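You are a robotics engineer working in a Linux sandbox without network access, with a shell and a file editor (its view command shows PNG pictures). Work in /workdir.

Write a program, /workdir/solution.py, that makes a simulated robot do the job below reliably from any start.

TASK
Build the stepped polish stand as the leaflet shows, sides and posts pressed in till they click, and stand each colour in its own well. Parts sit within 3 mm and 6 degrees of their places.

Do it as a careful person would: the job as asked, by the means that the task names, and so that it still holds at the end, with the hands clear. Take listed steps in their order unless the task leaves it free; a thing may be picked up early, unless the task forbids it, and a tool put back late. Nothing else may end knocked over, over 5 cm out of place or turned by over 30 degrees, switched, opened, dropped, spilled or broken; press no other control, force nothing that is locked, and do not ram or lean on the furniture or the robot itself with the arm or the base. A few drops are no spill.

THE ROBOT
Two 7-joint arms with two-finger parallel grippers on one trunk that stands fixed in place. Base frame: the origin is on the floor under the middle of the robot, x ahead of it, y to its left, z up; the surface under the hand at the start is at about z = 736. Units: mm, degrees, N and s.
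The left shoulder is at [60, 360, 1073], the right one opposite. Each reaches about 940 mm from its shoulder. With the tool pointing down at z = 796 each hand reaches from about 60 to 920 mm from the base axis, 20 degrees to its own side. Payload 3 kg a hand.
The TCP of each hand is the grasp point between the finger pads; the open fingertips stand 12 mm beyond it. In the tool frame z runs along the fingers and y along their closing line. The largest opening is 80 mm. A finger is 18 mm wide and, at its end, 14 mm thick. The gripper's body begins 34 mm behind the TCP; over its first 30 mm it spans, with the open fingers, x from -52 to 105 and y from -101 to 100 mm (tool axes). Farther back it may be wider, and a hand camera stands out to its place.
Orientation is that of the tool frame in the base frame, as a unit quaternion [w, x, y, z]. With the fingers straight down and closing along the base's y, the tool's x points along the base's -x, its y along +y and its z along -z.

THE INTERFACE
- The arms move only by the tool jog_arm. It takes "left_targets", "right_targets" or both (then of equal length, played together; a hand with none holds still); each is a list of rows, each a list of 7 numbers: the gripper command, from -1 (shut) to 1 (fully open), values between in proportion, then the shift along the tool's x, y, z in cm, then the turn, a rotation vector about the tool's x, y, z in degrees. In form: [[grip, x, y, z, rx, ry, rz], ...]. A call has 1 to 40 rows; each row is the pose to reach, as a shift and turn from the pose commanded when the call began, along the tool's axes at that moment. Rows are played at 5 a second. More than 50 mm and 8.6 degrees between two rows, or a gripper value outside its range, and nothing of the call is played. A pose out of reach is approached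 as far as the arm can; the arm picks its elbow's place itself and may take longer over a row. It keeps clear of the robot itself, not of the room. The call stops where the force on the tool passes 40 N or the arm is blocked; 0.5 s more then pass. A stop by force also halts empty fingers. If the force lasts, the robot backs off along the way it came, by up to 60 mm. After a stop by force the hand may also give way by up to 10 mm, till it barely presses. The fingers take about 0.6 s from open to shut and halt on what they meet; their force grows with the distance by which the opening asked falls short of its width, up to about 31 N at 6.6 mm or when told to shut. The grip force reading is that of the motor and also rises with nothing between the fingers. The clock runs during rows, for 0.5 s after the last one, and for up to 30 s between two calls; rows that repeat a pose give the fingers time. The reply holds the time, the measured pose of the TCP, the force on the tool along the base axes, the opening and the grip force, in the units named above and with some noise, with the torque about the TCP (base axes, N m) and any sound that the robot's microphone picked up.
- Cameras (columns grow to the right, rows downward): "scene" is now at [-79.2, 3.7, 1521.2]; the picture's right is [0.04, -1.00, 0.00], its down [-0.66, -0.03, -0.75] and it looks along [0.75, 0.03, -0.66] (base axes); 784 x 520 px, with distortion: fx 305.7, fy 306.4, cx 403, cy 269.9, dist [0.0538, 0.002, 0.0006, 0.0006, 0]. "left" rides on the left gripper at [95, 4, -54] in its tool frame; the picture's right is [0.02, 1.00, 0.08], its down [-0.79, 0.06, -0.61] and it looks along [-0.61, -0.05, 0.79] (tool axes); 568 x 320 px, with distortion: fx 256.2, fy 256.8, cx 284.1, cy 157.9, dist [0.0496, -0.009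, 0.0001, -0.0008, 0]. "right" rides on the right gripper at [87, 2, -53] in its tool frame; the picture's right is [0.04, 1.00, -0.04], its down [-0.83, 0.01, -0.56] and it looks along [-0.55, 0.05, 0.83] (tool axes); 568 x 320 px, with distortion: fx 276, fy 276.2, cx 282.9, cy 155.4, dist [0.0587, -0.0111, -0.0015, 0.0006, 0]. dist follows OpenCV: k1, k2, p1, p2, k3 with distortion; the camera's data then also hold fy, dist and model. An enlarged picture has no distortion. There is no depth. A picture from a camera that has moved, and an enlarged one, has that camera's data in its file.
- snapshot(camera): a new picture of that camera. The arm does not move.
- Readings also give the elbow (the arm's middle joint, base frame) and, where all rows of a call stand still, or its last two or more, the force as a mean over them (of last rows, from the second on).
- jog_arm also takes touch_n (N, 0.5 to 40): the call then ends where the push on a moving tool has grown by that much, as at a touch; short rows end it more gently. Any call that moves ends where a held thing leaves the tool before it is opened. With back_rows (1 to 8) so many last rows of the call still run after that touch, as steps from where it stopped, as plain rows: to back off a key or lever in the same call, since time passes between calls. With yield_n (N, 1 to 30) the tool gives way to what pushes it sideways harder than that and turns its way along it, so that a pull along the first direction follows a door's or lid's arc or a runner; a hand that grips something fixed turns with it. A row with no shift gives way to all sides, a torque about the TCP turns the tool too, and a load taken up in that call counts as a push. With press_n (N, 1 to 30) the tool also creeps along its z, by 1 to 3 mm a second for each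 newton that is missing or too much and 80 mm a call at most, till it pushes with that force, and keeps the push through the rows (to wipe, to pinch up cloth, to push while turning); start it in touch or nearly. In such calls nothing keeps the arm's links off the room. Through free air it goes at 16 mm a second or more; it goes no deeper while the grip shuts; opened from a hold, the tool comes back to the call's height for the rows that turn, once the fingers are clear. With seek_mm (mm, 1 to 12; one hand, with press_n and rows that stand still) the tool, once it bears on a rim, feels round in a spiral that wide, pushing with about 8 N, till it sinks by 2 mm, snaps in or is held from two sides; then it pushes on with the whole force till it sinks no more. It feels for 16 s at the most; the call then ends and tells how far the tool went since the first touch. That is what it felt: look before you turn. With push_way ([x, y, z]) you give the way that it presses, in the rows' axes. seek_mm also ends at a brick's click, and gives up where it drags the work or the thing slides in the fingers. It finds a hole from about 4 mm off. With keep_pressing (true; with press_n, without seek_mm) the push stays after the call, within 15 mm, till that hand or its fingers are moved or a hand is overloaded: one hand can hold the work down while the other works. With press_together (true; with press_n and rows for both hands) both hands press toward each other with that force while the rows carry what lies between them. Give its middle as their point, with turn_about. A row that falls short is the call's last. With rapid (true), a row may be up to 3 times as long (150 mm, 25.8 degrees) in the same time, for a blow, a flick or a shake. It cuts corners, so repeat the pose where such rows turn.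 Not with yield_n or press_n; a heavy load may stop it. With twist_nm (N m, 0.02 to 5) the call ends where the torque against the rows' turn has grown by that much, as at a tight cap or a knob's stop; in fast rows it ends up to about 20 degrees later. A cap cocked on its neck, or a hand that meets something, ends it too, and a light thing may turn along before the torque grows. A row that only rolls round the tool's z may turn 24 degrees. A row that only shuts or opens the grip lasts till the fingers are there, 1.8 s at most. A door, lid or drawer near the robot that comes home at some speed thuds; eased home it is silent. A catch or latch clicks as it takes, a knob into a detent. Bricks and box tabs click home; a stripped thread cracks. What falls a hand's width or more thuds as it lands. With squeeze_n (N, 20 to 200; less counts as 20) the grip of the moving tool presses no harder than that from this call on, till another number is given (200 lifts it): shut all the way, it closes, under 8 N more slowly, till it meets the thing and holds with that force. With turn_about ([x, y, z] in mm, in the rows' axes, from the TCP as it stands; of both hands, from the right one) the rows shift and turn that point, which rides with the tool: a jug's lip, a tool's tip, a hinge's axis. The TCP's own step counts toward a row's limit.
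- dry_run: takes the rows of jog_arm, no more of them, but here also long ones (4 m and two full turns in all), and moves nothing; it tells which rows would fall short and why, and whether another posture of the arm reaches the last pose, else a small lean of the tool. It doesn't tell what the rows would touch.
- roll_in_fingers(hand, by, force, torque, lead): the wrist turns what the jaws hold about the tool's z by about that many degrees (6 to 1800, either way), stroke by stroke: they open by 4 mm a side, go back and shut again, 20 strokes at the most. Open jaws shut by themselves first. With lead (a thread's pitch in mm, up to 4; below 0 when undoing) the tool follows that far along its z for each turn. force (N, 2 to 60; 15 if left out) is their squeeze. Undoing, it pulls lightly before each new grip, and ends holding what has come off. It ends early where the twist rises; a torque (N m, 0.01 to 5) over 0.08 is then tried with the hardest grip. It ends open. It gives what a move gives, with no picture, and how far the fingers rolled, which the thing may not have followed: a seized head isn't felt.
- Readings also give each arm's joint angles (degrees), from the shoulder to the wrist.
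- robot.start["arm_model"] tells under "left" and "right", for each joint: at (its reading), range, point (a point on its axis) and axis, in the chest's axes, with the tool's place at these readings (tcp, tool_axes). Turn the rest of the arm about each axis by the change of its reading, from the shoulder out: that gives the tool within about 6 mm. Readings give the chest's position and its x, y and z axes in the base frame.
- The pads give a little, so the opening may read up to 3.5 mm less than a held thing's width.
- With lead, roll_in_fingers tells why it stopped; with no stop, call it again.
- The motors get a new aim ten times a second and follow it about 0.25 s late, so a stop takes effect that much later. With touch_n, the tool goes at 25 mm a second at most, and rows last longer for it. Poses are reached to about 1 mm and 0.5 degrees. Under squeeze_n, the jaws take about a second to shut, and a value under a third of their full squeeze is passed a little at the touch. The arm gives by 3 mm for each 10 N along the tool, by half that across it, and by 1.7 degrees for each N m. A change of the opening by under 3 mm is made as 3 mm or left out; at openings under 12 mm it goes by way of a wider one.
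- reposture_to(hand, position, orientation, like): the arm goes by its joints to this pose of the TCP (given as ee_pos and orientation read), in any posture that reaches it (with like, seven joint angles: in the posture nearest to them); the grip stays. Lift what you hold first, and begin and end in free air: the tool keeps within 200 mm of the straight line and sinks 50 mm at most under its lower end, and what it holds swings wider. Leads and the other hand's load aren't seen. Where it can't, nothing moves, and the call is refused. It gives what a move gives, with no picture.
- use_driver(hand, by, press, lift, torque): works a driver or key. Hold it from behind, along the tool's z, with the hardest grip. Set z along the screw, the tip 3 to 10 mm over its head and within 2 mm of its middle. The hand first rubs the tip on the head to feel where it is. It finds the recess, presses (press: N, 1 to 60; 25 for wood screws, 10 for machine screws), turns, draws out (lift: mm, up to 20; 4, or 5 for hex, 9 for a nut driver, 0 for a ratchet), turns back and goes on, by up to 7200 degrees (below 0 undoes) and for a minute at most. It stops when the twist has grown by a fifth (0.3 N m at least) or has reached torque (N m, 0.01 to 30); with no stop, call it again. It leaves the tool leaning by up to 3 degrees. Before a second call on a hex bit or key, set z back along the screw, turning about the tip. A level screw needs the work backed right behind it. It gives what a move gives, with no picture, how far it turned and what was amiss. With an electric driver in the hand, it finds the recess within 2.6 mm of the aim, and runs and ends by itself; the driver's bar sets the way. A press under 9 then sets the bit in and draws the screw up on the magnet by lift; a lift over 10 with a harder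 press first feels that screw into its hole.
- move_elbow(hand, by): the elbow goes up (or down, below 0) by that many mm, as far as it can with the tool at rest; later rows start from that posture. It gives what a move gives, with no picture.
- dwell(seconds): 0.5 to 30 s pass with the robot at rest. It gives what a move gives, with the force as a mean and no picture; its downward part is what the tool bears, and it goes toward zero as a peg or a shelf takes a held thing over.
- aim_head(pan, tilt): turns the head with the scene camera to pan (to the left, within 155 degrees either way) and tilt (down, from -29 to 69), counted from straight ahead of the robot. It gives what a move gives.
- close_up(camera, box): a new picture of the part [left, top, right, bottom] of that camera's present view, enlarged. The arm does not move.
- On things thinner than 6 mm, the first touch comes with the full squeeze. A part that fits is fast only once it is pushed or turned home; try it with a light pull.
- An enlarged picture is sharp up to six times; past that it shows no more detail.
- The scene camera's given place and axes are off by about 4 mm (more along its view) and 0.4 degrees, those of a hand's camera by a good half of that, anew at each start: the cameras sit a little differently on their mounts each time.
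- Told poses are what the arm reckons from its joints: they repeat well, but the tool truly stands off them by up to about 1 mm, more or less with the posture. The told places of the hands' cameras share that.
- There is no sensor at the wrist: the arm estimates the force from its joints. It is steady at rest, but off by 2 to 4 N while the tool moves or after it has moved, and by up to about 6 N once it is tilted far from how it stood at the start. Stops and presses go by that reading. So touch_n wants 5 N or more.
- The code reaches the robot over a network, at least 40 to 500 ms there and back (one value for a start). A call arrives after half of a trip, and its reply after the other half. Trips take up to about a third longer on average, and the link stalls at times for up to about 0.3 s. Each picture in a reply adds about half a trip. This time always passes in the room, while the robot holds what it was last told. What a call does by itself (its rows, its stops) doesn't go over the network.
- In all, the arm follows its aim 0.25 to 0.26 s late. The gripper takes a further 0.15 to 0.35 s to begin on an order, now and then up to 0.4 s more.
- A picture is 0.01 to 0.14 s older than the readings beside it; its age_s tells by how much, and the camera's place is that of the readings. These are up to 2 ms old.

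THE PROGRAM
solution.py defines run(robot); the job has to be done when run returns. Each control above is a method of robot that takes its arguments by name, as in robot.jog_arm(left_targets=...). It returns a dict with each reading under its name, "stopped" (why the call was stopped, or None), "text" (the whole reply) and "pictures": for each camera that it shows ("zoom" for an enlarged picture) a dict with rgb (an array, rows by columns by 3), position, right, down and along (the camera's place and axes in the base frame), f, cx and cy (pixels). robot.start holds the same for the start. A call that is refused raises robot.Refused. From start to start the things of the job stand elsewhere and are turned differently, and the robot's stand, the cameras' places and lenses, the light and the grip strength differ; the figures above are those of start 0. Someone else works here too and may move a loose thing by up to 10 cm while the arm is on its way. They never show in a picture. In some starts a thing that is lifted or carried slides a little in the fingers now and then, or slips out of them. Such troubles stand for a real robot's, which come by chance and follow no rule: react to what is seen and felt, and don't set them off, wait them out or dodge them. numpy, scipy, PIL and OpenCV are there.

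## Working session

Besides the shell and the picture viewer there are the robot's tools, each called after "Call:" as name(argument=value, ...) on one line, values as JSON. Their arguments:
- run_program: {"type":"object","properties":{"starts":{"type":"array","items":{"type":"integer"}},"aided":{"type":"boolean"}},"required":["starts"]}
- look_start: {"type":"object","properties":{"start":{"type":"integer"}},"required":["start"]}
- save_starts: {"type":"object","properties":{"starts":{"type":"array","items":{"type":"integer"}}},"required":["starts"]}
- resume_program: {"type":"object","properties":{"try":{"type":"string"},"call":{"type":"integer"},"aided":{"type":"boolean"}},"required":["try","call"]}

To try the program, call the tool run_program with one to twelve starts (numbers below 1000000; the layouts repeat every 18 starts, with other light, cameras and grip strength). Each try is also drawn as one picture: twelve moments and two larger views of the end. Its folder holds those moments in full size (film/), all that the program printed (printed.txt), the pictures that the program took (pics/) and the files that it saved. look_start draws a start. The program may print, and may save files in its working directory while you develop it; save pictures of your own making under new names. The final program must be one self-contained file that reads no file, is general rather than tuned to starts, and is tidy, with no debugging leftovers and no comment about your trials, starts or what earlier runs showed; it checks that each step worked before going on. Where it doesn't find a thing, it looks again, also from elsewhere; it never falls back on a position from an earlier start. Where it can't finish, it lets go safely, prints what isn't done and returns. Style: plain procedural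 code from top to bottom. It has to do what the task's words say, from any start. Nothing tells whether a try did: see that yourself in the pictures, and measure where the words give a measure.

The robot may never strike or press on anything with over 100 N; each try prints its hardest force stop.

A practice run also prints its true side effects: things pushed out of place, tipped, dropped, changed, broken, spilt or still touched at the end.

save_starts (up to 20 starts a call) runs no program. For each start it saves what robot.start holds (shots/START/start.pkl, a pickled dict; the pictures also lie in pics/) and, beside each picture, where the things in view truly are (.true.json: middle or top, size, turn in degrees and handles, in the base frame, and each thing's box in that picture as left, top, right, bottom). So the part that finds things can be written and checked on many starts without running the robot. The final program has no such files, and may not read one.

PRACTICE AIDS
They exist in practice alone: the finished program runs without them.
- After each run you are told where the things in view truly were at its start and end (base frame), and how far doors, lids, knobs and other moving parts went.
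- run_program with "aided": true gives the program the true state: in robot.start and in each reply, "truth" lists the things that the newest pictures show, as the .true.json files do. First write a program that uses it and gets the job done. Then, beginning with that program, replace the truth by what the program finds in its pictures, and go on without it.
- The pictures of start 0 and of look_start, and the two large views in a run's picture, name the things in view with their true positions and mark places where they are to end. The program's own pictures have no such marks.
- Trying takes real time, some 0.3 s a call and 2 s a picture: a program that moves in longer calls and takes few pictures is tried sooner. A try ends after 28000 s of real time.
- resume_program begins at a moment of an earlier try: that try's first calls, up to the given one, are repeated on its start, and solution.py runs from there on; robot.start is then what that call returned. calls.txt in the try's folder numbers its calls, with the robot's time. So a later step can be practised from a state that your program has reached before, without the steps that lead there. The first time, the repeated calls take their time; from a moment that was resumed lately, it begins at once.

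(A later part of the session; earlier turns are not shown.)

```bash
cd /workdir && python3 -c "
import json,pickle
from PIL import Image
ims=[]
for s in range(18):
    st=pickle.load(open(f'shots/{s}/start.pkl','rb'))
    print(s, st['left_ee_pos'], st['right_ee_pos'], st['head pan, tilt'], st['chest position'], st['pictures']['scene']['position'], st['pictures']['scene']['f'], st['pictures']['left']['f'], st['pictures']['right']['f'])
    names={}
    for c in ['scene','left','right']:
        d=json.load(open(f'shots/{s}/pics/000_{c}.true.json'))
        for t in d['things']:
            names[(t['name'],tuple(t['centre']))]=t
    for k,t in sorted(names.items()):
        if 'tester' not in t['name'] or 'red' in t['name']: print('   ',{a:b for a,b in t.items() if a!='box'})
    print('    n bottles', sorted([k[0].split()[0] for k in names if 'tester' in k[0]]))
    ims.append(Image.fromarray(st['pictures']['scene']['rgb']).crop((220,140,580,380)).resize((720,480),Image.LANCZOS))
for j in range(3):
    M=Image.new('RGB',(720*2,480*3))
    for i in range(6): M.paste(ims[j*6+i],((i%2)*720,(i//2)*480))
    M.save(f'/tmp/m{j}.png')
"
```

```text
0 [509.6, 108.3, 995.8] [534.4, -299.9, 1057.6] [2.5, 41.6] [-0.3, 0.1, 1073.1] [ -79.2    3.7 1521.2] 305.7 256.2 276.0
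    {'name': 'bottle ledge', 'centre': [613.0, 293.0, 750.0], 'size': [210.0, 41.0, 13.0], 'yaw': 83.0, 'tilt': 0, 'foot_top_z': [743.0, 756.0]}
    {'name': 'bottle ledge', 'centre': [692.0, 281.0, 750.0], 'size': [210.0, 41.0, 13.0], 'yaw': 90.0, 'tilt': 0, 'foot_top_z': [743.0, 756.0]}
    {'name': 'bottle ledge', 'centre': [768.0, 280.0, 750.0], 'size': [210.0, 41.0, 13.0], 'yaw': 97.0, 'tilt': 0, 'foot_top_z': [743.0, 756.0]}
    {'name': 'header sign', 'centre': [829.0, 291.0, 768.0], 'size': [186.0, 5.0, 50.0], 'yaw': 92.0, 'tilt': 0, 'foot_top_z': [743.0, 793.0]}
    {'name': 'red tester bottle', 'centre': [729.0, -114.0, 779.0], 'size': [27.0, 27.0, 71.0], 'yaw': 50.0, 'tilt': 0, 'foot_top_z': [743.0, 814.0]}
    n bottles ['beige', 'black', 'blue', 'brown', 'green', 'orange', 'pink', 'purple', 'red', 'teal', 'white', 'yellow']
1 [484.6, 24.7, 1099.0] [404.6, -376.6, 1009.6] [-5.7, 45.2] [-0.1, -0.1, 1073.0] [ -82.4   -8.1 1515.9] 352.7 272.2 242.3
    {'name': 'bottle ledge', 'centre': [652.0, 158.0, 760.0], 'size': [219.0, 43.0, 14.0], 'yaw': 88.0, 'tilt': 0, 'foot_top_z': [753.0, 766.0]}
    {'name': 'bottle ledge', 'centre': [722.0, 119.0, 760.0], 'size': [219.0, 43.0, 14.0], 'yaw': 77.0, 'tilt': 0, 'foot_top_z': [753.0, 766.0]}
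    {'name': 'bottle ledge', 'centre': [791.0, 123.0, 760.0], 'size': [219.0, 43.0, 14.0], 'yaw': 73.0, 'tilt': 0, 'foot_top_z': [753.0, 766.0]}
    {'name': 'header sign', 'centre': [869.0, 101.0, 779.0], 'size': [194.0, 5.0, 52.0], 'yaw': 78.0, 'tilt': 0, 'foot_top_z': [753.0, 805.0]}
    {'name': 'red tester bottle', 'centre': [614.0, -488.0, 790.0], 'size': [28.0, 28.0, 74.0], 'yaw': 142.0, 'tilt': 0, 'foot_top_z': [753.0, 827.0]}
    n bottles ['beige', 'black', 'blue', 'brown', 'green', 'orange', 'pink', 'purple', 'red', 'teal', 'white', 'yellow']
2 [644.6, 130.1, 1003.5] [507.1, -276.5, 1021.4] [2.6, 42.8] [-0.0, 0.0, 1073.0] [ -78.5    4.  1517.8] 387.5 243.8 225.1
    {'name': 'bottle ledge', 'centre': [580.0, 303.0, 758.0], 'size': [215.0, 42.0, 13.0], 'yaw': 79.0, 'tilt': 0, 'foot_top_z': [751.0, 765.0]}
    {'name': 'bottle ledge', 'centre': [658.0, 283.0, 758.0], 'size': [215.0, 42.0, 13.0], 'yaw': 86.0, 'tilt': 0, 'foot_top_z': [751.0, 765.0]}
    {'name': 'bottle ledge', 'centre': [731.0, 331.0, 758.0], 'size': [215.0, 42.0, 13.0], 'yaw': 94.0, 'tilt': 0, 'foot_top_z': [751.0, 765.0]}
    {'name': 'header sign', 'centre': [805.0, 313.0, 777.0], 'size': [190.0, 5.0, 51.0], 'yaw': 93.0, 'tilt': 0, 'foot_top_z': [751.0, 803.0]}
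    {'name': 'red tester bottle', 'centre': [734.0, -294.0, 787.0], 'size': [28.0, 28.0, 72.0], 'yaw': 67.0, 'tilt': 0, 'foot_top_z': [751.0, 824.0]}
    n bottles ['beige', 'black', 'blue', 'brown', 'green', 'orange', 'pink', 'purple', 'red', 'teal', 'white', 'yellow']
3 [615.7, 129.8, 1031.1] [484.2, -279.5, 1054.7] [2.4, 44.4] [0.1, -0.1, 1073.1] [ -81.4    3.4 1517.1] 322.7 256.2 244.6
    {'name': 'bottle ledge', 'centre': [576.0, 316.0, 760.0], 'size': [226.0, 44.0, 14.0], 'yaw': 94.0, 'tilt': 0, 'foot_top_z': [753.0, 767.0]}
    {'name': 'bottle ledge', 'centre': [646.0, 308.0, 760.0], 'size': [226.0, 44.0, 14.0], 'yaw': 96.0, 'tilt': 0, 'foot_top_z': [753.0, 767.0]}
    {'name': 'bottle ledge', 'centre': [744.0, 293.0, 760.0], 'size': [226.0, 44.0, 14.0], 'yaw': 77.0, 'tilt': 0, 'foot_top_z': [753.0, 767.0]}
    {'name': 'header sign', 'centre': [814.0, 322.0, 780.0], 'size': [200.0, 5.0, 54.0], 'yaw': 93.0, 'tilt': 0, 'foot_top_z': [753.0, 807.0]}
    {'name': 'red tester bottle', 'centre': [599.0, -213.0, 791.0], 'size': [29.0, 29.0, 76.0], 'yaw': 81.0, 'tilt': 0, 'foot_top_z': [753.0, 829.0]}
    n bottles ['beige', 'black', 'blue', 'brown', 'green', 'orange', 'pink', 'purple', 'red', 'teal', 'white', 'yellow']
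4 [408.8, 31.8, 1068.3] [271.1, -722.8, 988.3] [-7.5, 43.7] [-0.1, -0.0, 1073.0] [ -81.5  -10.9 1518.1] 397.8 226.8 269.3
    {'name': 'bottle ledge', 'centre': [621.0, 161.0, 753.0], 'size': [214.0, 42.0, 13.0], 'yaw': 99.0, 'tilt': 0, 'foot_top_z': [746.0, 759.0]}
    {'name': 'bottle ledge', 'centre': [703.0, 173.0, 753.0], 'size': [214.0, 42.0, 13.0], 'yaw': 86.0, 'tilt': 0, 'foot_top_z': [746.0, 759.0]}
    {'name': 'bottle ledge', 'centre': [777.0, 165.0, 753.0], 'size': [214.0, 42.0, 13.0], 'yaw': 79.0, 'tilt': 0, 'foot_top_z': [746.0, 759.0]}
    {'name': 'header sign', 'centre': [847.0, 140.0, 771.0], 'size': [189.0, 5.0, 51.0], 'yaw': 82.0, 'tilt': 0, 'foot_top_z': [746.0, 797.0]}
    {'name': 'red tester bottle', 'centre': [648.0, -457.0, 782.0], 'size': [27.0, 27.0, 72.0], 'yaw': -60.0, 'tilt': 0, 'foot_top_z': [746.0, 818.0]}
    n bottles ['beige', 'black', 'blue', 'brown', 'green', 'orange', 'pink', 'purple', 'red', 'teal', 'white', 'yellow']
5 [502.1, 177.5, 1050.4] [530.9, -320.7, 1014.3] [0.0, 44.1] [0.0, 0.0, 1072.9] [-8.1100e+01  1.0000e-01  1.5175e+03] 301.5 261.4 264.2
    {'name': 'bottle ledge', 'centre': [579.0, 306.0, 754.0], 'size': [221.0, 43.0, 14.0], 'yaw': 101.0, 'tilt': 0, 'foot_top_z': [748.0, 761.0]}
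    {'name': 'bottle ledge', 'centre': [647.0, 311.0, 754.0], 'size': [221.0, 43.0, 14.0], 'yaw': 101.0, 'tilt': 0, 'foot_top_z': [748.0, 761.0]}
    {'name': 'bottle ledge', 'centre': [745.0, 307.0, 754.0], 'size': [221.0, 43.0, 14.0], 'yaw': 87.0, 'tilt': 0, 'foot_top_z': [748.0, 761.0]}
    {'name': 'header sign', 'centre': [799.0, 323.0, 774.0], 'size': [196.0, 5.0, 53.0], 'yaw': 86.0, 'tilt': 0, 'foot_top_z': [748.0, 800.0]}
    {'name': 'red tester bottle', 'centre': [722.0, -218.0, 785.0], 'size': [28.0, 28.0, 74.0], 'yaw': 62.0, 'tilt': 0, 'foot_top_z': [748.0, 822.0]}
    n bottles ['beige', 'black', 'blue', 'brown', 'green', 'orange', 'pink', 'purple', 'red', 'teal', 'white', 'yellow']
6 [572.4, -41.8, 1076.9] [400.6, -380.0, 1078.7] [-12.0, 43.6] [-0.2, -0.0, 1073.2] [ -82.6  -17.3 1518.1] 305.7 281.5 274.0
    {'name': 'bottle ledge', 'centre': [665.0, 149.0, 747.0], 'size': [218.0, 42.0, 14.0], 'yaw': -110.0, 'tilt': 0, 'foot_top_z': [740.0, 753.0]}
    {'name': 'bottle ledge', 'centre': [751.0, 122.0, 747.0], 'size': [218.0, 42.0, 14.0], 'yaw': 78.0, 'tilt': 0, 'foot_top_z': [740.0, 753.0]}
    {'name': 'bottle ledge', 'centre': [809.0, 80.0, 747.0], 'size': [218.0, 42.0, 14.0], 'yaw': 72.0, 'tilt': 0, 'foot_top_z': [740.0, 753.0]}
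    {'name': 'header sign', 'centre': [885.0, 84.0, 766.0], 'size': [193.0, 5.0, 52.0], 'yaw': 77.0, 'tilt': 0, 'foot_top_z': [740.0, 792.0]}
    {'name': 'red tester bottle', 'centre': [539.0, -334.0, 777.0], 'size': [28.0, 28.0, 73.0], 'yaw': -151.0, 'tilt': 0, 'foot_top_z': [740.0, 813.0]}
    n bottles ['beige', 'black', 'blue', 'brown', 'green', 'orange', 'pink', 'purple', 'red', 'teal', 'white', 'yellow']
7 [459.6, 239.7, 1001.2] [591.2, -143.5, 1020.8] [8.6, 42.7] [0.2, -0.1, 1073.1] [ -81.    12.5 1519.5] 328.1 261.1 249.8
    {'name': 'bottle ledge', 'centre': [534.0, 386.0, 756.0], 'size': [217.0, 42.0, 13.0], 'yaw': 107.0, 'tilt': 0, 'foot_top_z': [749.0, 763.0]}
    {'name': 'bottle ledge', 'centre': [600.0, 425.0, 756.0], 'size': [217.0, 42.0, 13.0], 'yaw': -75.0, 'tilt': 0, 'foot_top_z': [749.0, 763.0]}
    {'name': 'bottle ledge', 'centre': [681.0, 404.0, 756.0], 'size': [217.0, 42.0, 13.0], 'yaw': 107.0, 'tilt': 0, 'foot_top_z': [749.0, 763.0]}
    {'name': 'header sign', 'centre': [745.0, 444.0, 775.0], 'size': [192.0, 5.0, 52.0], 'yaw': 102.0, 'tilt': 0, 'foot_top_z': [749.0, 801.0]}
    {'name': 'red tester bottle', 'centre': [620.0, -122.0, 786.0], 'size': [28.0, 28.0, 73.0], 'yaw': -148.0, 'tilt': 0, 'foot_top_z': [749.0, 823.0]}
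    n bottles ['beige', 'black', 'blue', 'brown', 'green', 'orange', 'pink', 'purple', 'red', 'teal', 'white', 'yellow']
8 [442.7, 498.4, 1065.3] [634.1, 24.5, 1072.4] [25.7, 43.1] [0.2, 0.0, 1072.9] [ -88.6   36.2 1518.8] 385.1 222.1 219.4
    {'name': 'bottle ledge', 'centre': [417.0, 528.0, 749.0], 'size': [210.0, 41.0, 13.0], 'yaw': -59.0, 'tilt': 0, 'foot_top_z': [743.0, 756.0]}
    {'name': 'bottle ledge', 'centre': [473.0, 571.0, 749.0], 'size': [210.0, 41.0, 13.0], 'yaw': 118.0, 'tilt': 0, 'foot_top_z': [743.0, 756.0]}
    {'name': 'bottle ledge', 'centre': [523.0, 620.0, 749.0], 'size': [210.0, 41.0, 13.0], 'yaw': 127.0, 'tilt': 0, 'foot_top_z': [743.0, 756.0]}
    {'name': 'header sign', 'centre': [585.0, 645.0, 768.0], 'size': [186.0, 5.0, 50.0], 'yaw': 121.0, 'tilt': 0, 'foot_top_z': [743.0, 793.0]}
    {'name': 'red tester bottle', 'centre': [658.0, 163.0, 778.0], 'size': [27.0, 27.0, 71.0], 'yaw': 25.0, 'tilt': 0, 'foot_top_z': [743.0, 813.0]}
    n bottles ['beige', 'black', 'blue', 'brown', 'green', 'orange', 'pink', 'purple', 'red', 'teal', 'white', 'yellow']
9 [603.4, 125.4, 1034.3] [488.7, -428.1, 1028.7] [-1.8, 44.3] [-0.0, 0.1, 1073.2] [ -81.3   -2.5 1517.2] 340.6 245.4 252.5
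    {'name': 'bottle ledge', 'centre': [621.0, 203.0, 761.0], 'size': [217.0, 42.0, 13.0], 'yaw': 82.0, 'tilt': 0, 'foot_top_z': [755.0, 768.0]}
    {'name': 'bottle ledge', 'centre': [688.0, 177.0, 761.0], 'size': [217.0, 42.0, 13.0], 'yaw': 73.0, 'tilt': 0, 'foot_top_z': [755.0, 768.0]}
    {'name': 'bottle ledge', 'centre': [792.0, 175.0, 761.0], 'size': [217.0, 42.0, 13.0], 'yaw': 85.0, 'tilt': 0, 'foot_top_z': [755.0, 768.0]}
    {'name': 'header sign', 'centre': [853.0, 164.0, 780.0], 'size': [192.0, 5.0, 52.0], 'yaw': 83.0, 'tilt': 0, 'foot_top_z': [755.0, 806.0]}
    {'name': 'red tester bottle', 'centre': [647.0, -442.0, 791.0], 'size': [28.0, 28.0, 73.0], 'yaw': -87.0, 'tilt': 0, 'foot_top_z': [755.0, 827.0]}
    n bottles ['beige', 'black', 'blue', 'brown', 'green', 'orange', 'pink', 'purple', 'red', 'teal', 'white', 'yellow']
10 [635.7, 256.4, 1072.4] [656.1, -179.0, 1016.8] [7.9, 43.2] [0.1, 0.1, 1072.9] [ -81.2   11.4 1518.7] 309.2 254.7 263.8
    {'name': 'bottle ledge', 'centre': [547.0, 429.0, 755.0], 'size': [224.0, 44.0, 14.0], 'yaw': 96.0, 'tilt': 0, 'foot_top_z': [748.0, 762.0]}
    {'name': 'bottle ledge', 'centre': [630.0, 443.0, 755.0], 'size': [224.0, 44.0, 14.0], 'yaw': 106.0, 'tilt': 0, 'foot_top_z': [748.0, 762.0]}
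    {'name': 'bottle ledge', 'centre': [702.0, 458.0, 755.0], 'size': [224.0, 44.0, 14.0], 'yaw': 110.0, 'tilt': 0, 'foot_top_z': [748.0, 762.0]}
    {'name': 'header sign', 'centre': [782.0, 460.0, 775.0], 'size': [198.0, 5.0, 53.0], 'yaw': 103.0, 'tilt': 0, 'foot_top_z': [748.0, 801.0]}
    {'name': 'red tester bottle', 'centre': [646.0, -77.0, 785.0], 'size': [29.0, 29.0, 75.0], 'yaw': 75.0, 'tilt': 0, 'foot_top_z': [748.0, 823.0]}
    n bottles ['beige', 'black', 'blue', 'brown', 'green', 'orange', 'pink', 'purple', 'red', 'teal', 'white', 'yellow']
11 [461.0, 279.6, 1077.2] [565.2, -144.3, 1088.1] [6.8, 43.7] [-0.1, -0.0, 1072.9] [ -81.3    9.9 1518.1] 301.5 241.6 227.9
    {'name': 'bottle ledge', 'centre': [554.0, 399.0, 751.0], 'size': [224.0, 44.0, 14.0], 'yaw': 94.0, 'tilt': 0, 'foot_top_z': [744.0, 758.0]}
    {'name': 'bottle ledge', 'centre': [624.0, 428.0, 751.0], 'size': [224.0, 44.0, 14.0], 'yaw': 99.0, 'tilt': 0, 'foot_top_z': [744.0, 758.0]}
    {'name': 'bottle ledge', 'centre': [703.0, 439.0, 751.0], 'size': [224.0, 44.0, 14.0], 'yaw': 91.0, 'tilt': 0, 'foot_top_z': [744.0, 758.0]}
    {'name': 'header sign', 'centre': [778.0, 471.0, 770.0], 'size': [198.0, 5.0, 53.0], 'yaw': 104.0, 'tilt': 0, 'foot_top_z': [744.0, 797.0]}
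    {'name': 'red tester bottle', 'centre': [665.0, -85.0, 781.0], 'size': [29.0, 29.0, 75.0], 'yaw': -24.0, 'tilt': 0, 'foot_top_z': [744.0, 819.0]}
    n bottles ['beige', 'black', 'blue', 'brown', 'green', 'orange', 'pink', 'purple', 'red', 'teal', 'white', 'yellow']
12 [407.7, 47.0, 1082.9] [471.1, -414.2, 1102.2] [-2.7, 44.2] [-0.1, 0.2, 1073.2] [ -81.3   -3.9 1517.3] 410.8 227.5 208.8
    {'name': 'bottle ledge', 'centre': [645.0, 208.0, 761.0], 'size': [213.0, 41.0, 13.0], 'yaw': 75.0, 'tilt': 0, 'foot_top_z': [754.0, 767.0]}
    {'name': 'bottle ledge', 'centre': [725.0, 178.0, 761.0], 'size': [213.0, 41.0, 13.0], 'yaw': 77.0, 'tilt': 0, 'foot_top_z': [754.0, 767.0]}
    {'name': 'bottle ledge', 'centre': [798.0, 186.0, 761.0], 'size': [213.0, 41.0, 13.0], 'yaw': 75.0, 'tilt': 0, 'foot_top_z': [754.0, 767.0]}
    {'name': 'header sign', 'centre': [833.0, 170.0, 779.0], 'size': [188.0, 5.0, 51.0], 'yaw': 77.0, 'tilt': 0, 'foot_top_z': [754.0, 805.0]}
    {'name': 'red tester bottle', 'centre': [591.0, -215.0, 790.0], 'size': [27.0, 27.0, 72.0], 'yaw': 15.0, 'tilt': 0, 'foot_top_z': [754.0, 826.0]}
    n bottles ['beige', 'black', 'blue', 'brown', 'green', 'orange', 'pink', 'purple', 'red', 'teal', 'white', 'yellow']
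13 [608.7, 35.6, 1091.4] [493.3, -383.1, 1042.8] [-6.7, 45.2] [-0.1, 0.3, 1072.9] [ -82.5   -9.6 1515.9] 343.6 239.7 233.5
    {'name': 'bottle ledge', 'centre': [649.0, 149.0, 755.0], 'size': [218.0, 42.0, 14.0], 'yaw': 77.0, 'tilt': 0, 'foot_top_z': [748.0, 762.0]}
    {'name': 'bottle ledge', 'centre': [715.0, 142.0, 755.0], 'size': [218.0, 42.0, 14.0], 'yaw': 81.0, 'tilt': 0, 'foot_top_z': [748.0, 762.0]}
    {'name': 'bottle ledge', 'centre': [778.0, 132.0, 755.0], 'size': [218.0, 42.0, 14.0], 'yaw': 77.0, 'tilt': 0, 'foot_top_z': [748.0, 762.0]}
    {'name': 'header sign', 'centre': [850.0, 135.0, 774.0], 'size': [193.0, 5.0, 52.0], 'yaw': 86.0, 'tilt': 0, 'foot_top_z': [748.0, 800.0]}
    {'name': 'red tester bottle', 'centre': [567.0, -239.0, 785.0], 'size': [28.0, 28.0, 73.0], 'yaw': 58.0, 'tilt': 0, 'foot_top_z': [748.0, 822.0]}
    n bottles ['beige', 'black', 'blue', 'brown', 'green', 'orange', 'pink', 'purple', 'red', 'teal', 'white', 'yellow']
14 [554.6, 239.3, 1013.8] [619.1, -227.3, 1084.2] [9.7, 43.5] [-0.0, -0.1, 1073.1] [ -81.8   14.  1518.3] 338.4 243.1 241.9
    {'name': 'bottle ledge', 'centre': [521.0, 416.0, 752.0], 'size': [215.0, 42.0, 13.0], 'yaw': 106.0, 'tilt': 0, 'foot_top_z': [745.0, 758.0]}
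    {'name': 'bottle ledge', 'centre': [600.0, 400.0, 752.0], 'size': [215.0, 42.0, 13.0], 'yaw': -84.0, 'tilt': 0, 'foot_top_z': [745.0, 758.0]}
    {'name': 'bottle ledge', 'centre': [669.0, 432.0, 752.0], 'size': [215.0, 42.0, 13.0], 'yaw': 101.0, 'tilt': 0, 'foot_top_z': [745.0, 758.0]}
    {'name': 'header sign', 'centre': [722.0, 456.0, 771.0], 'size': [190.0, 5.0, 51.0], 'yaw': 105.0, 'tilt': 0, 'foot_top_z': [745.0, 796.0]}
    {'name': 'red tester bottle', 'centre': [605.0, -12.0, 781.0], 'size': [28.0, 28.0, 72.0], 'yaw': 155.0, 'tilt': 0, 'foot_top_z': [745.0, 817.0]}
    n bottles ['beige', 'black', 'blue', 'brown', 'green', 'orange', 'pink', 'purple', 'red', 'teal', 'white', 'yellow']
15 [555.2, 166.3, 996.9] [490.4, -254.4, 1055.6] [0.9, 44.2] [0.1, 0.0, 1073.0] [-8.1200e+01  1.3000e+00  1.5173e+03] 353.0 218.4 235.3
    {'name': 'bottle ledge', 'centre': [588.0, 326.0, 746.0], 'size': [220.0, 43.0, 14.0], 'yaw': -68.0, 'tilt': 0, 'foot_top_z': [739.0, 753.0]}
    {'name': 'bottle ledge', 'centre': [653.0, 334.0, 746.0], 'size': [220.0, 43.0, 14.0], 'yaw': -71.0, 'tilt': 0, 'foot_top_z': [739.0, 753.0]}
    {'name': 'bottle ledge', 'centre': [732.0, 327.0, 746.0], 'size': [220.0, 43.0, 14.0], 'yaw': -75.0, 'tilt': 0, 'foot_top_z': [739.0, 753.0]}
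    {'name': 'header sign', 'centre': [796.0, 333.0, 765.0], 'size': [195.0, 5.0, 53.0], 'yaw': 91.0, 'tilt': 0, 'foot_top_z': [739.0, 792.0]}
    {'name': 'red tester bottle', 'centre': [617.0, -215.0, 776.0], 'size': [28.0, 28.0, 74.0], 'yaw': -131.0, 'tilt': 0, 'foot_top_z': [739.0, 813.0]}
    n bottles ['beige', 'black', 'blue', 'brown', 'green', 'orange', 'pink', 'purple', 'red', 'teal', 'white', 'yellow']
16 [504.2, 144.2, 1063.9] [565.0, -284.7, 1003.9] [4.6, 34.0] [-0.0, -0.0, 1073.1] [ -74.7    7.2 1532.7] 386.8 209.0 264.8
    {'name': 'bottle ledge', 'centre': [648.0, 258.0, 754.0], 'size': [222.0, 43.0, 14.0], 'yaw': 92.0, 'tilt': 0, 'foot_top_z': [747.0, 761.0]}
    {'name': 'bottle ledge', 'centre': [719.0, 259.0, 754.0], 'size': [222.0, 43.0, 14.0], 'yaw': 89.0, 'tilt': 0, 'foot_top_z': [747.0, 761.0]}
    {'name': 'bottle ledge', 'centre': [780.0, 267.0, 754.0], 'size': [222.0, 43.0, 14.0], 'yaw': 88.0, 'tilt': 0, 'foot_top_z': [747.0, 761.0]}
    {'name': 'header sign', 'centre': [857.0, 264.0, 774.0], 'size': [197.0, 5.0, 53.0], 'yaw': 88.0, 'tilt': 0, 'foot_top_z': [747.0, 800.0]}
    {'name': 'red tester bottle', 'centre': [732.0, -147.0, 785.0], 'size': [29.0, 29.0, 75.0], 'yaw': -161.0, 'tilt': 0, 'foot_top_z': [747.0, 822.0]}
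    n bottles ['beige', 'black', 'blue', 'brown', 'green', 'orange', 'pink', 'purple', 'red', 'teal', 'white', 'yellow']
17 [553.3, 201.8, 999.1] [561.5, -284.1, 1090.9] [7.8, 43.8] [0.0, -0.1, 1072.9] [ -81.6   11.2 1517.9] 376.3 220.5 244.2
    {'name': 'bottle ledge', 'centre': [522.0, 388.0, 754.0], 'size': [222.0, 43.0, 14.0], 'yaw': 101.0, 'tilt': 0, 'foot_top_z': [747.0, 761.0]}
    {'name': 'bottle ledge', 'centre': [607.0, 383.0, 754.0], 'size': [222.0, 43.0, 14.0], 'yaw': 103.0, 'tilt': 0, 'foot_top_z': [747.0, 761.0]}
    {'name': 'bottle ledge', 'centre': [697.0, 396.0, 754.0], 'size': [222.0, 43.0, 14.0], 'yaw': 108.0, 'tilt': 0, 'foot_top_z': [747.0, 761.0]}
    {'name': 'header sign', 'centre': [764.0, 414.0, 774.0], 'size': [196.0, 5.0, 53.0], 'yaw': 100.0, 'tilt': 0, 'foot_top_z': [747.0, 800.0]}
    {'name': 'red tester bottle', 'centre': [607.0, -124.0, 784.0], 'size': [28.0, 28.0, 75.0], 'yaw': -149.0, 'tilt': 0, 'foot_top_z': [747.0, 822.0]}
    n bottles ['beige', 'black', 'blue', 'brown', 'green', 'orange', 'pink', 'purple', 'red', 'teal', 'white', 'yellow']
```

View /tmp/m0.png

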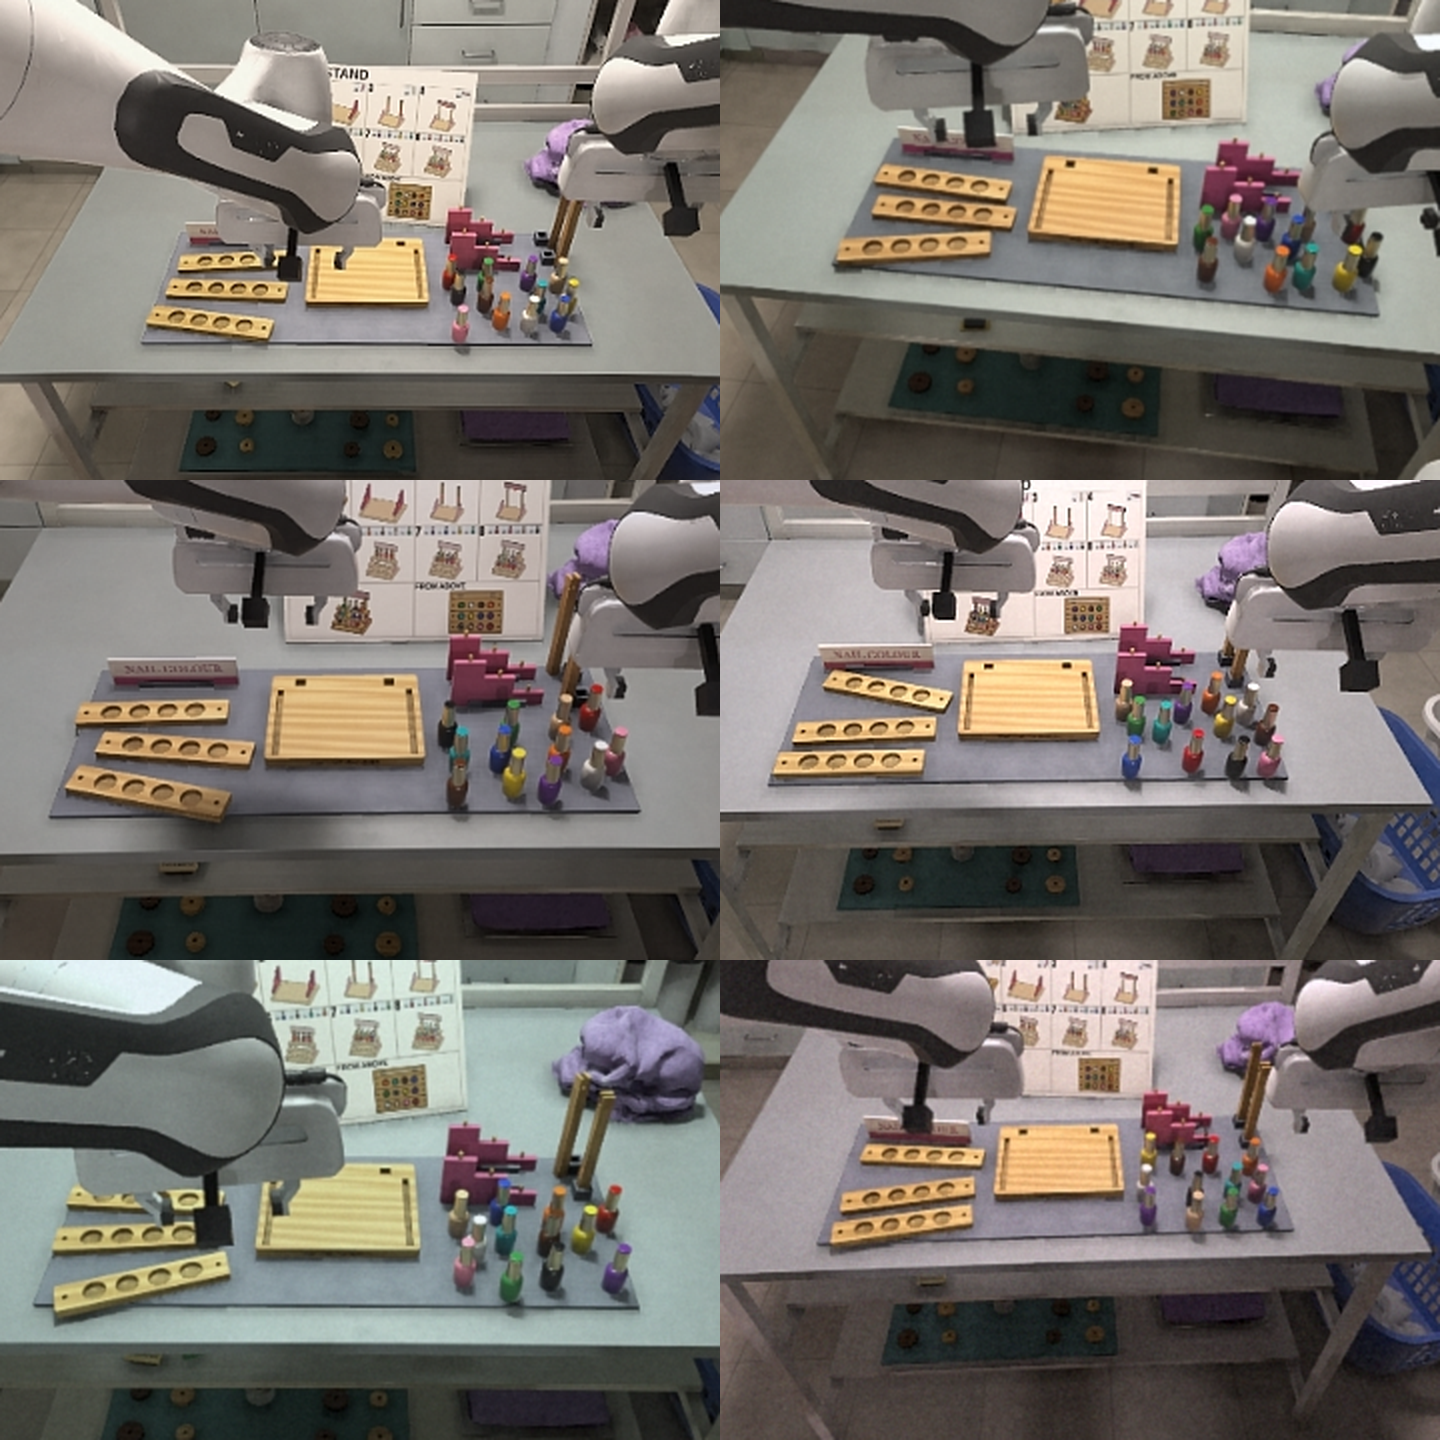

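View /tmp/m1.png

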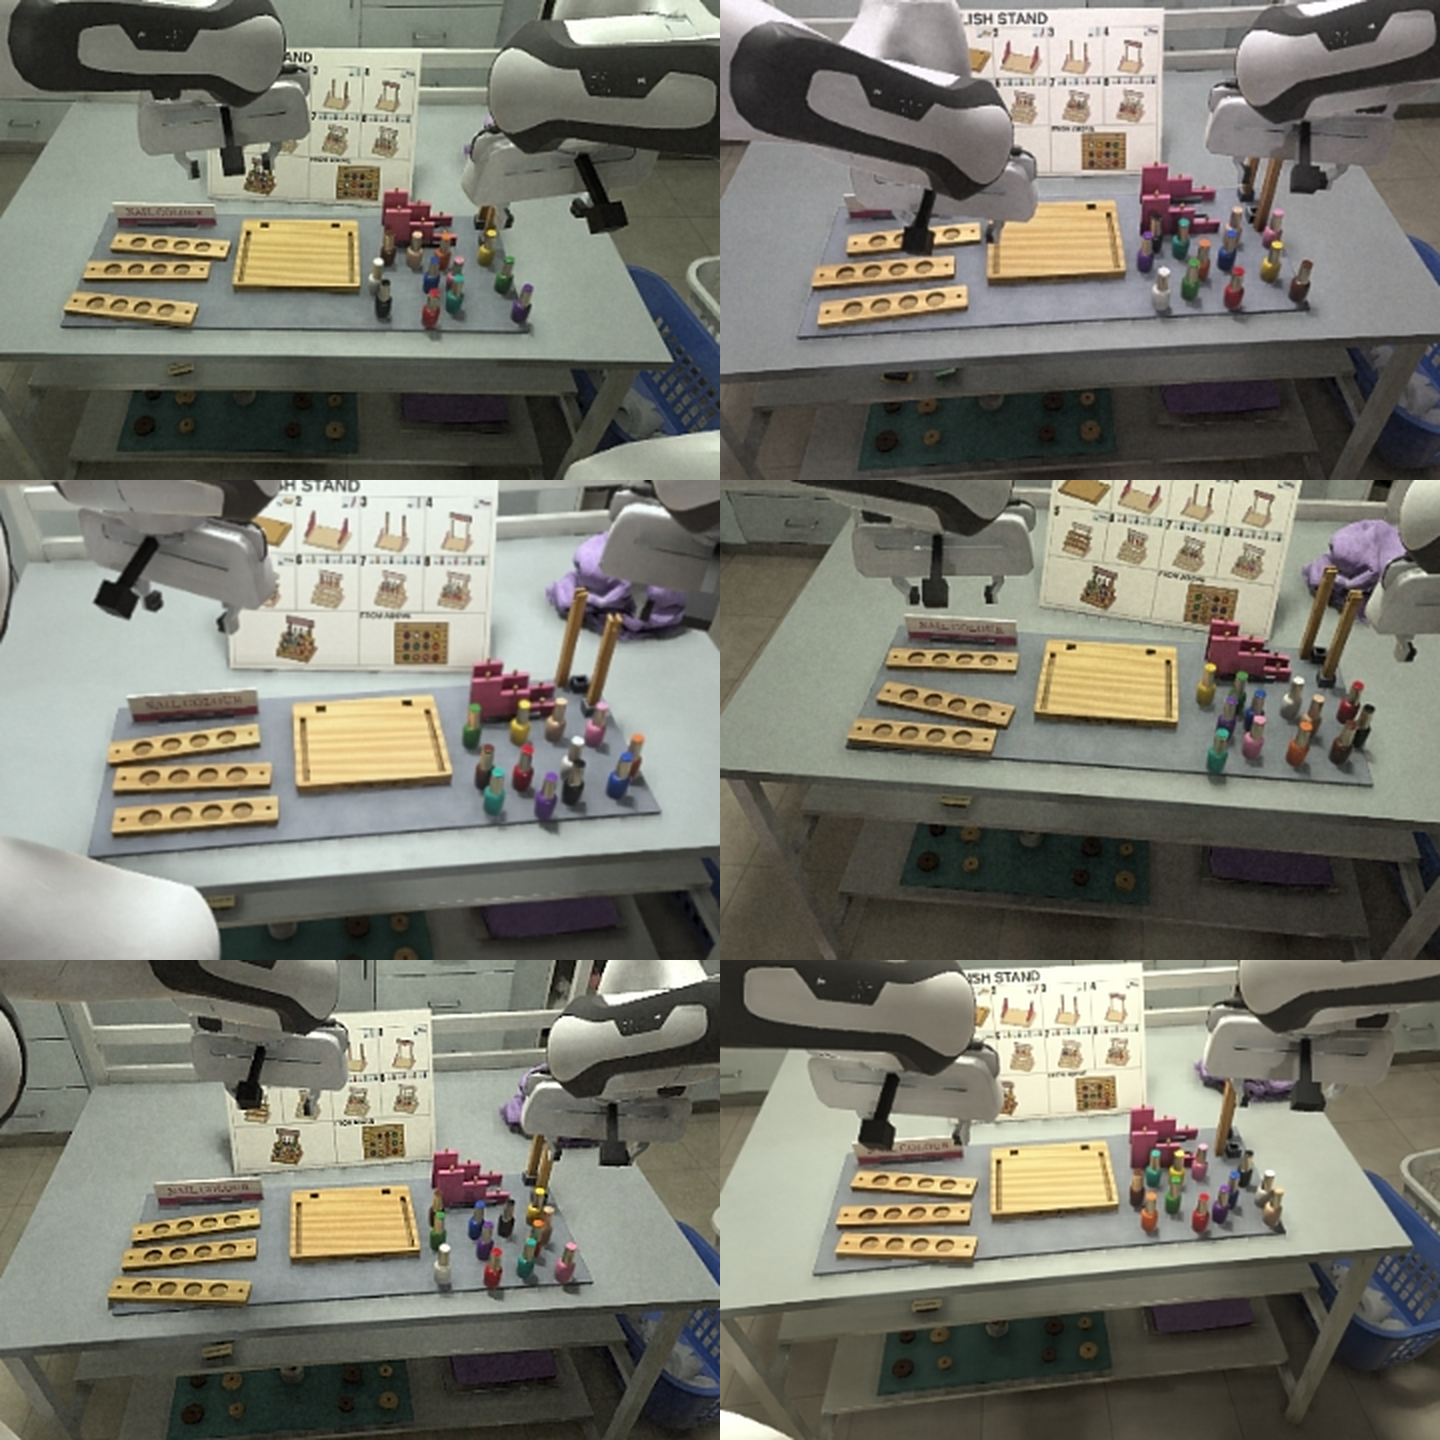

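View /tmp/m2.png

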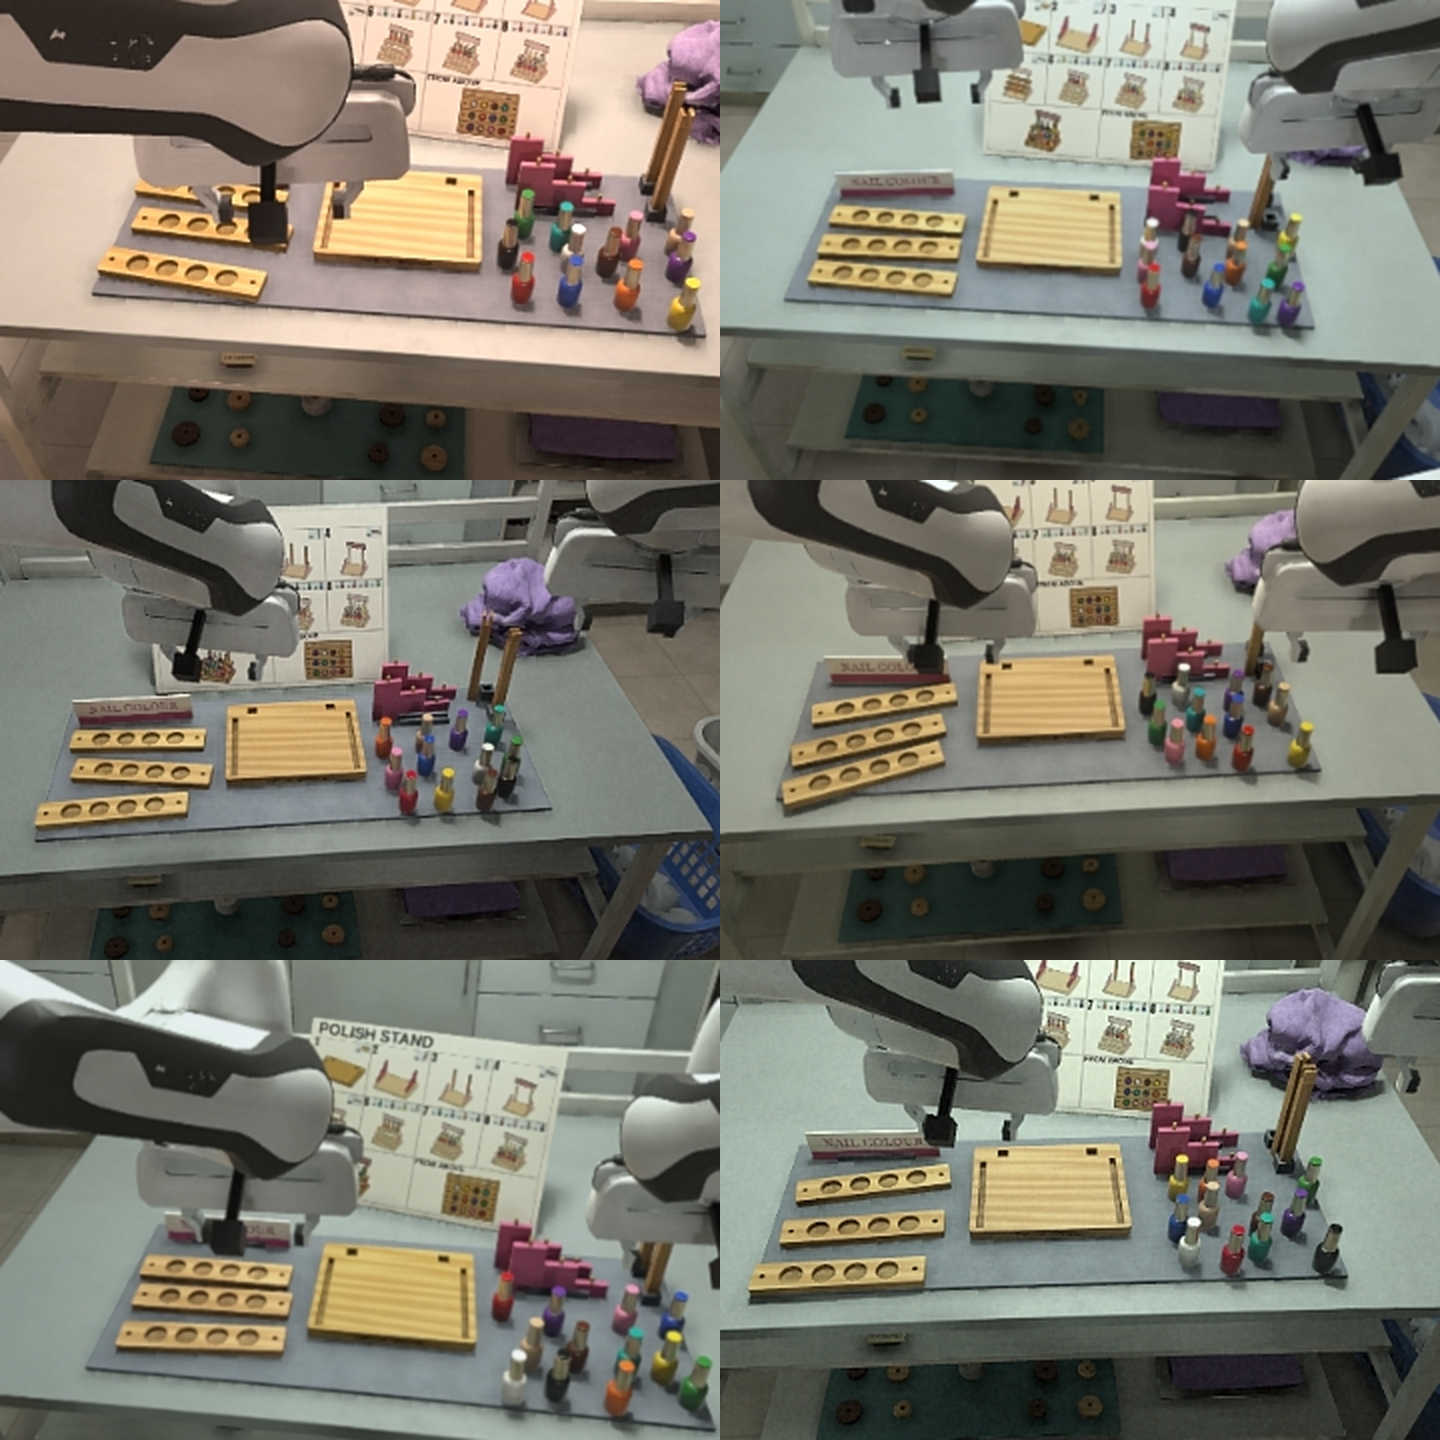

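```bash
mkdir -p /workdir/dev && cd /workdir && cat > dev/lib0.py <<'EOF'
import numpy as np, pickle, time
from scipy.spatial.transform import Rotation as Rot
S = {}
def R_of(q): return Rot.from_quat([q[1], q[2], q[3], q[0]]).as_matrix()
def q_of(R):
    q = Rot.from_matrix(R).as_quat(); return [q[3], q[0], q[1], q[2]]
def pose(h):
    r = S['r']; return np.array(r[h+'_ee_pos'], float), R_of(r[h+'_orientation'])
def Rz(a): return Rot.from_euler('z', a, degrees=True).as_matrix()
def Ry(a): return Rot.from_euler('y', a, degrees=True).as_matrix()
def Rx(a): return Rot.from_euler('x', a, degrees=True).as_matrix()
DOWN = np.diag([-1., 1, -1])
def rows_to(h, p, R, g, n=None):
    p0, R0 = pose(h)
    d = R0.T @ (np.array(p, float)-p0); w = Rot.from_matrix(R0.T @ R).as_rotvec(degrees=True)
    if n is None: n = int(max(1, np.ceil(np.linalg.norm(d)/40), np.ceil(np.linalg.norm(w)/8)))
    return [[g, *(d*k/n/10), *(w*k/n)] for k in range(1, n+1)]
def go(h, p, R, g=1, **kw):
    r = S['robot'].jog_arm(**{h+'_targets': rows_to(h, p, R, g)}, **kw)
    S['r'] = r
    print('go', h, np.round(p,1), '->', r[h+'_ee_pos'], r['stopped'], r[h+'_joint angles'], list(r['pictures']))
    return r
N=[0]
def keep(name, pic):
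    pickle.dump(pic, open(name+'.pkl','wb'))
EOF
cat dev/lib0.py > solution.py; cat >> solution.py <<'EOF'
def run(robot):
    S['robot']=robot; S['r']=robot.start
    print(robot.start.get('truth'))
    r=go('left',[400,520,1050],DOWN)
    print(r['text']); print(r.keys())
    go('right',[400,-520,1050],DOWN)
    r=robot.snapshot(camera='scene'); keep('scene',r['pictures']['scene']); print(r['text'])
    for i,b in enumerate([[345,168,475,258],[430,225,520,315],[285,240,385,315],[360,245,445,300],[345,170,410,213],[400,170,465,213],[345,200,410,243],[400,200,465,243],[400,222,450,255]]):
        r=robot.close_up(camera='scene',box=b); keep(f'z{i}',r['pictures']['zoom'])
        print(r['text'], r['pictures']['zoom']['rgb'].shape, r['pictures']['zoom']['f'])
    print(r.get('truth'))
EOF
```

```text
(no output)
```

Call:
run_program(starts=[0], aided=true)

```text
start 0: the program ran to its end; ended at 9 s after 12 calls; force stops 0; side effects: none; picture: runs/002_start0/film.png
truly, at the start (base frame, mm): header sign middle [829.0, 291.0, 768.0], turned 92.0 degrees; bottle ledge middle [613.0, 293.0, 750.0], turned 83.0 degrees; black tester bottle middle [692.0, -127.0, 779.0], turned 102.0 degrees; beige tester bottle middle [729.0, -305.0, 779.0], turned -9.0 degrees; pink tester bottle middle [607.0, -124.0, 779.0], turned -77.0 degrees; red tester bottle middle [729.0, -114.0, 779.0], turned 50.0 degrees; bottle ledge middle [692.0, 281.0, 750.0], turned 90.0 degrees; teal tester bottle middle [671.0, -259.0, 779.0], turned -120.0 degrees; yellow tester bottle middle [676.0, -311.0, 779.0], turned -32.0 degrees; blue tester bottle middle [638.0, -289.0, 779.0], turned 62.0 degrees; purple tester bottle middle [733.0, -254.0, 779.0],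 turned 60.0 degrees; bottle ledge middle [768.0, 280.0, 750.0], turned 97.0 degrees; green tester bottle middle [723.0, -176.0, 779.0], turned 109.0 degrees; white tester bottle middle [634.0, -240.0, 779.0], turned -39.0 degrees; brown tester bottle middle [676.0, -172.0, 779.0], turned -115.0 degrees; orange tester bottle middle [638.0, -194.0, 779.0], turned 77.0 degrees
truly, at the end (base frame, mm): header sign middle [829.0, 291.0, 768.0], turned 92.0 degrees; bottle ledge middle [613.0, 293.0, 750.0], turned 83.0 degrees; black tester bottle middle [692.0, -127.0, 779.0], turned 102.0 degrees; beige tester bottle middle [729.0, -305.0, 779.0], turned -9.0 degrees; pink tester bottle middle [607.0, -124.0, 779.0], turned -77.0 degrees; red tester bottle middle [729.0, -114.0, 779.0], turned 50.0 degrees; bottle ledge middle [692.0, 281.0, 750.0], turned 90.0 degrees; teal tester bottle middle [671.0, -259.0, 779.0], turned -120.0 degrees; yellow tester bottle middle [676.0, -311.0, 779.0], turned -32.0 degrees; blue tester bottle middle [638.0, -289.0, 779.0], turned 62.0 degrees; purple tester bottle middle [733.0, -254.0, 779.0], turned 60.0 degrees; bottle ledge middle [768.0, 280.0, 750.0], turned 97.0 degrees; green tester bottle middle [723.0, -176.0, 779.0], turned 109.0 degrees; white tester bottle middle [634.0, -240.0, 779.0], turned -39.0 degrees; brown tester bottle middle [676.0, -172.0, 779.0], turned -115.0 degrees; orange tester bottle middle [638.0, -194.0, 779.0], turned 77.0 degrees
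3
12.11 times; it has an f, cx and cy of its own (521, 784, 3) 3700.5
15.72 times; it has an f, cx and cy of its own (521, 784, 3) 4804.7
[{'name': 'header sign', 'centre': [829.0, 291.0, 768.0], 'size': [186.0, 5.0, 50.0], 'yaw': 92.0, 'tilt': 0, 'foot_top_z': [743.0, 793.0]}, {'name': 'bottle ledge', 'centre': [613.0, 293.0, 750.0], 'size': [210.0, 41.0, 13.0], 'yaw': 83.0, 'tilt': 0, 'foot_top_z': [743.0, 756.0]}, {'name': 'black tester bottle', 'centre': [692.0, -127.0, 779.0], 'size': [27.0, 27.0, 71.0], 'yaw': 102.0, 'tilt': 0, 'foot_top_z': [743.0, 814.0]}, {'name': 'beige tester bottle', 'centre': [729.0, -305.0, 779.0], 'size': [27.0, 27.0, 71.0], 'yaw': -9.0, 'tilt': 0, 'foot_top_z': [743.0, 814.0]}, {'name': 'pink tester bottle', 'centre': [607.0, -124.0, 779.0], 'size': [27.0, 27.0, 71.0], 'yaw': -77.0, 'tilt': 0, 'foot_top_z': [743.0, 814.0]}, {'name': 'red tester bottle', 'centre': [729.0, -114.0, 779.0], 'size': [27.0, 27.0, 71.0], 'yaw': 50.0, 'tilt': 0, 'foot_top_z': [743.0, 814.0]}, {'name': 'bottle ledge', 'centre': [692.0, 281.0, 750.0], 'size': [210.0, 41.0, 13.0], 'yaw': 90.0, 'tilt': 0, 'foot_top_z': [743.0, 756.0]}, {'name': 'teal tester bottle', 'centre': [671.0, -259.0, 779.0], 'size': [27.0, 27.0, 71.0], 'yaw': -120.0, 'tilt': 0, 'foot_top_z': [743.0, 814.0]}, {'name': 'yellow tester bottle', 'centre': [676.0, -311.0, 779.0], 'size': [27.0, 27.0, 71.0], 'yaw': -32.0, 'tilt': 0, 'foot_top_z': [743.0, 814.0]}, {'name': 'blue tester bottle', 'centre': [638.0, -289.0, 779.0], 'size': [27.0, 27.0, 71.0], 'yaw': 62.0, 'tilt': 0, 'foot_top_z': [743.0, 814.0]}, {'name': 'purple tester bottle', 'centre': [733.0, -254.0, 779.0], 'size': [27.0, 27.0, 71.0], 'yaw': 60.0, 'tilt': 0, 'foot_top_z': [743.0, 814.0]}, {'name': 'bottle ledge', 'centre': [768.0, 280.0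, 750.0], 'size': [210.0, 41.0, 13.0], 'yaw': 97.0, 'tilt': 0, 'foot_top_z': [743.0, 756.0]}, {'name': 'green tester bottle', 'centre': [723.0, -176.0, 779.0], 'size': [27.0, 27.0, 71.0], 'yaw': 109.0, 'tilt': 0, 'foot_top_z': [743.0, 814.0]}, {'name': 'white tester bottle', 'centre': [634.0, -240.0, 779.0], 'size': [27.0, 27.0, 71.0], 'yaw': -39.0, 'tilt': 0, 'foot_top_z': [743.0, 814.0]}, {'name': 'brown tester bottle', 'centre': [676.0, -172.0, 779.0], 'size': [27.0, 27.0, 71.0], 'yaw': -115.0, 'tilt': 0, 'foot_top_z': [743.0, 814.0]}, {'name': 'orange tester bottle', 'centre': [638.0, -194.0, 779.0], 'size': [27.0, 27.0, 71.0], 'yaw': 77.0, 'tilt': 0, 'foot_top_z': [743.0, 814.0]}]
```

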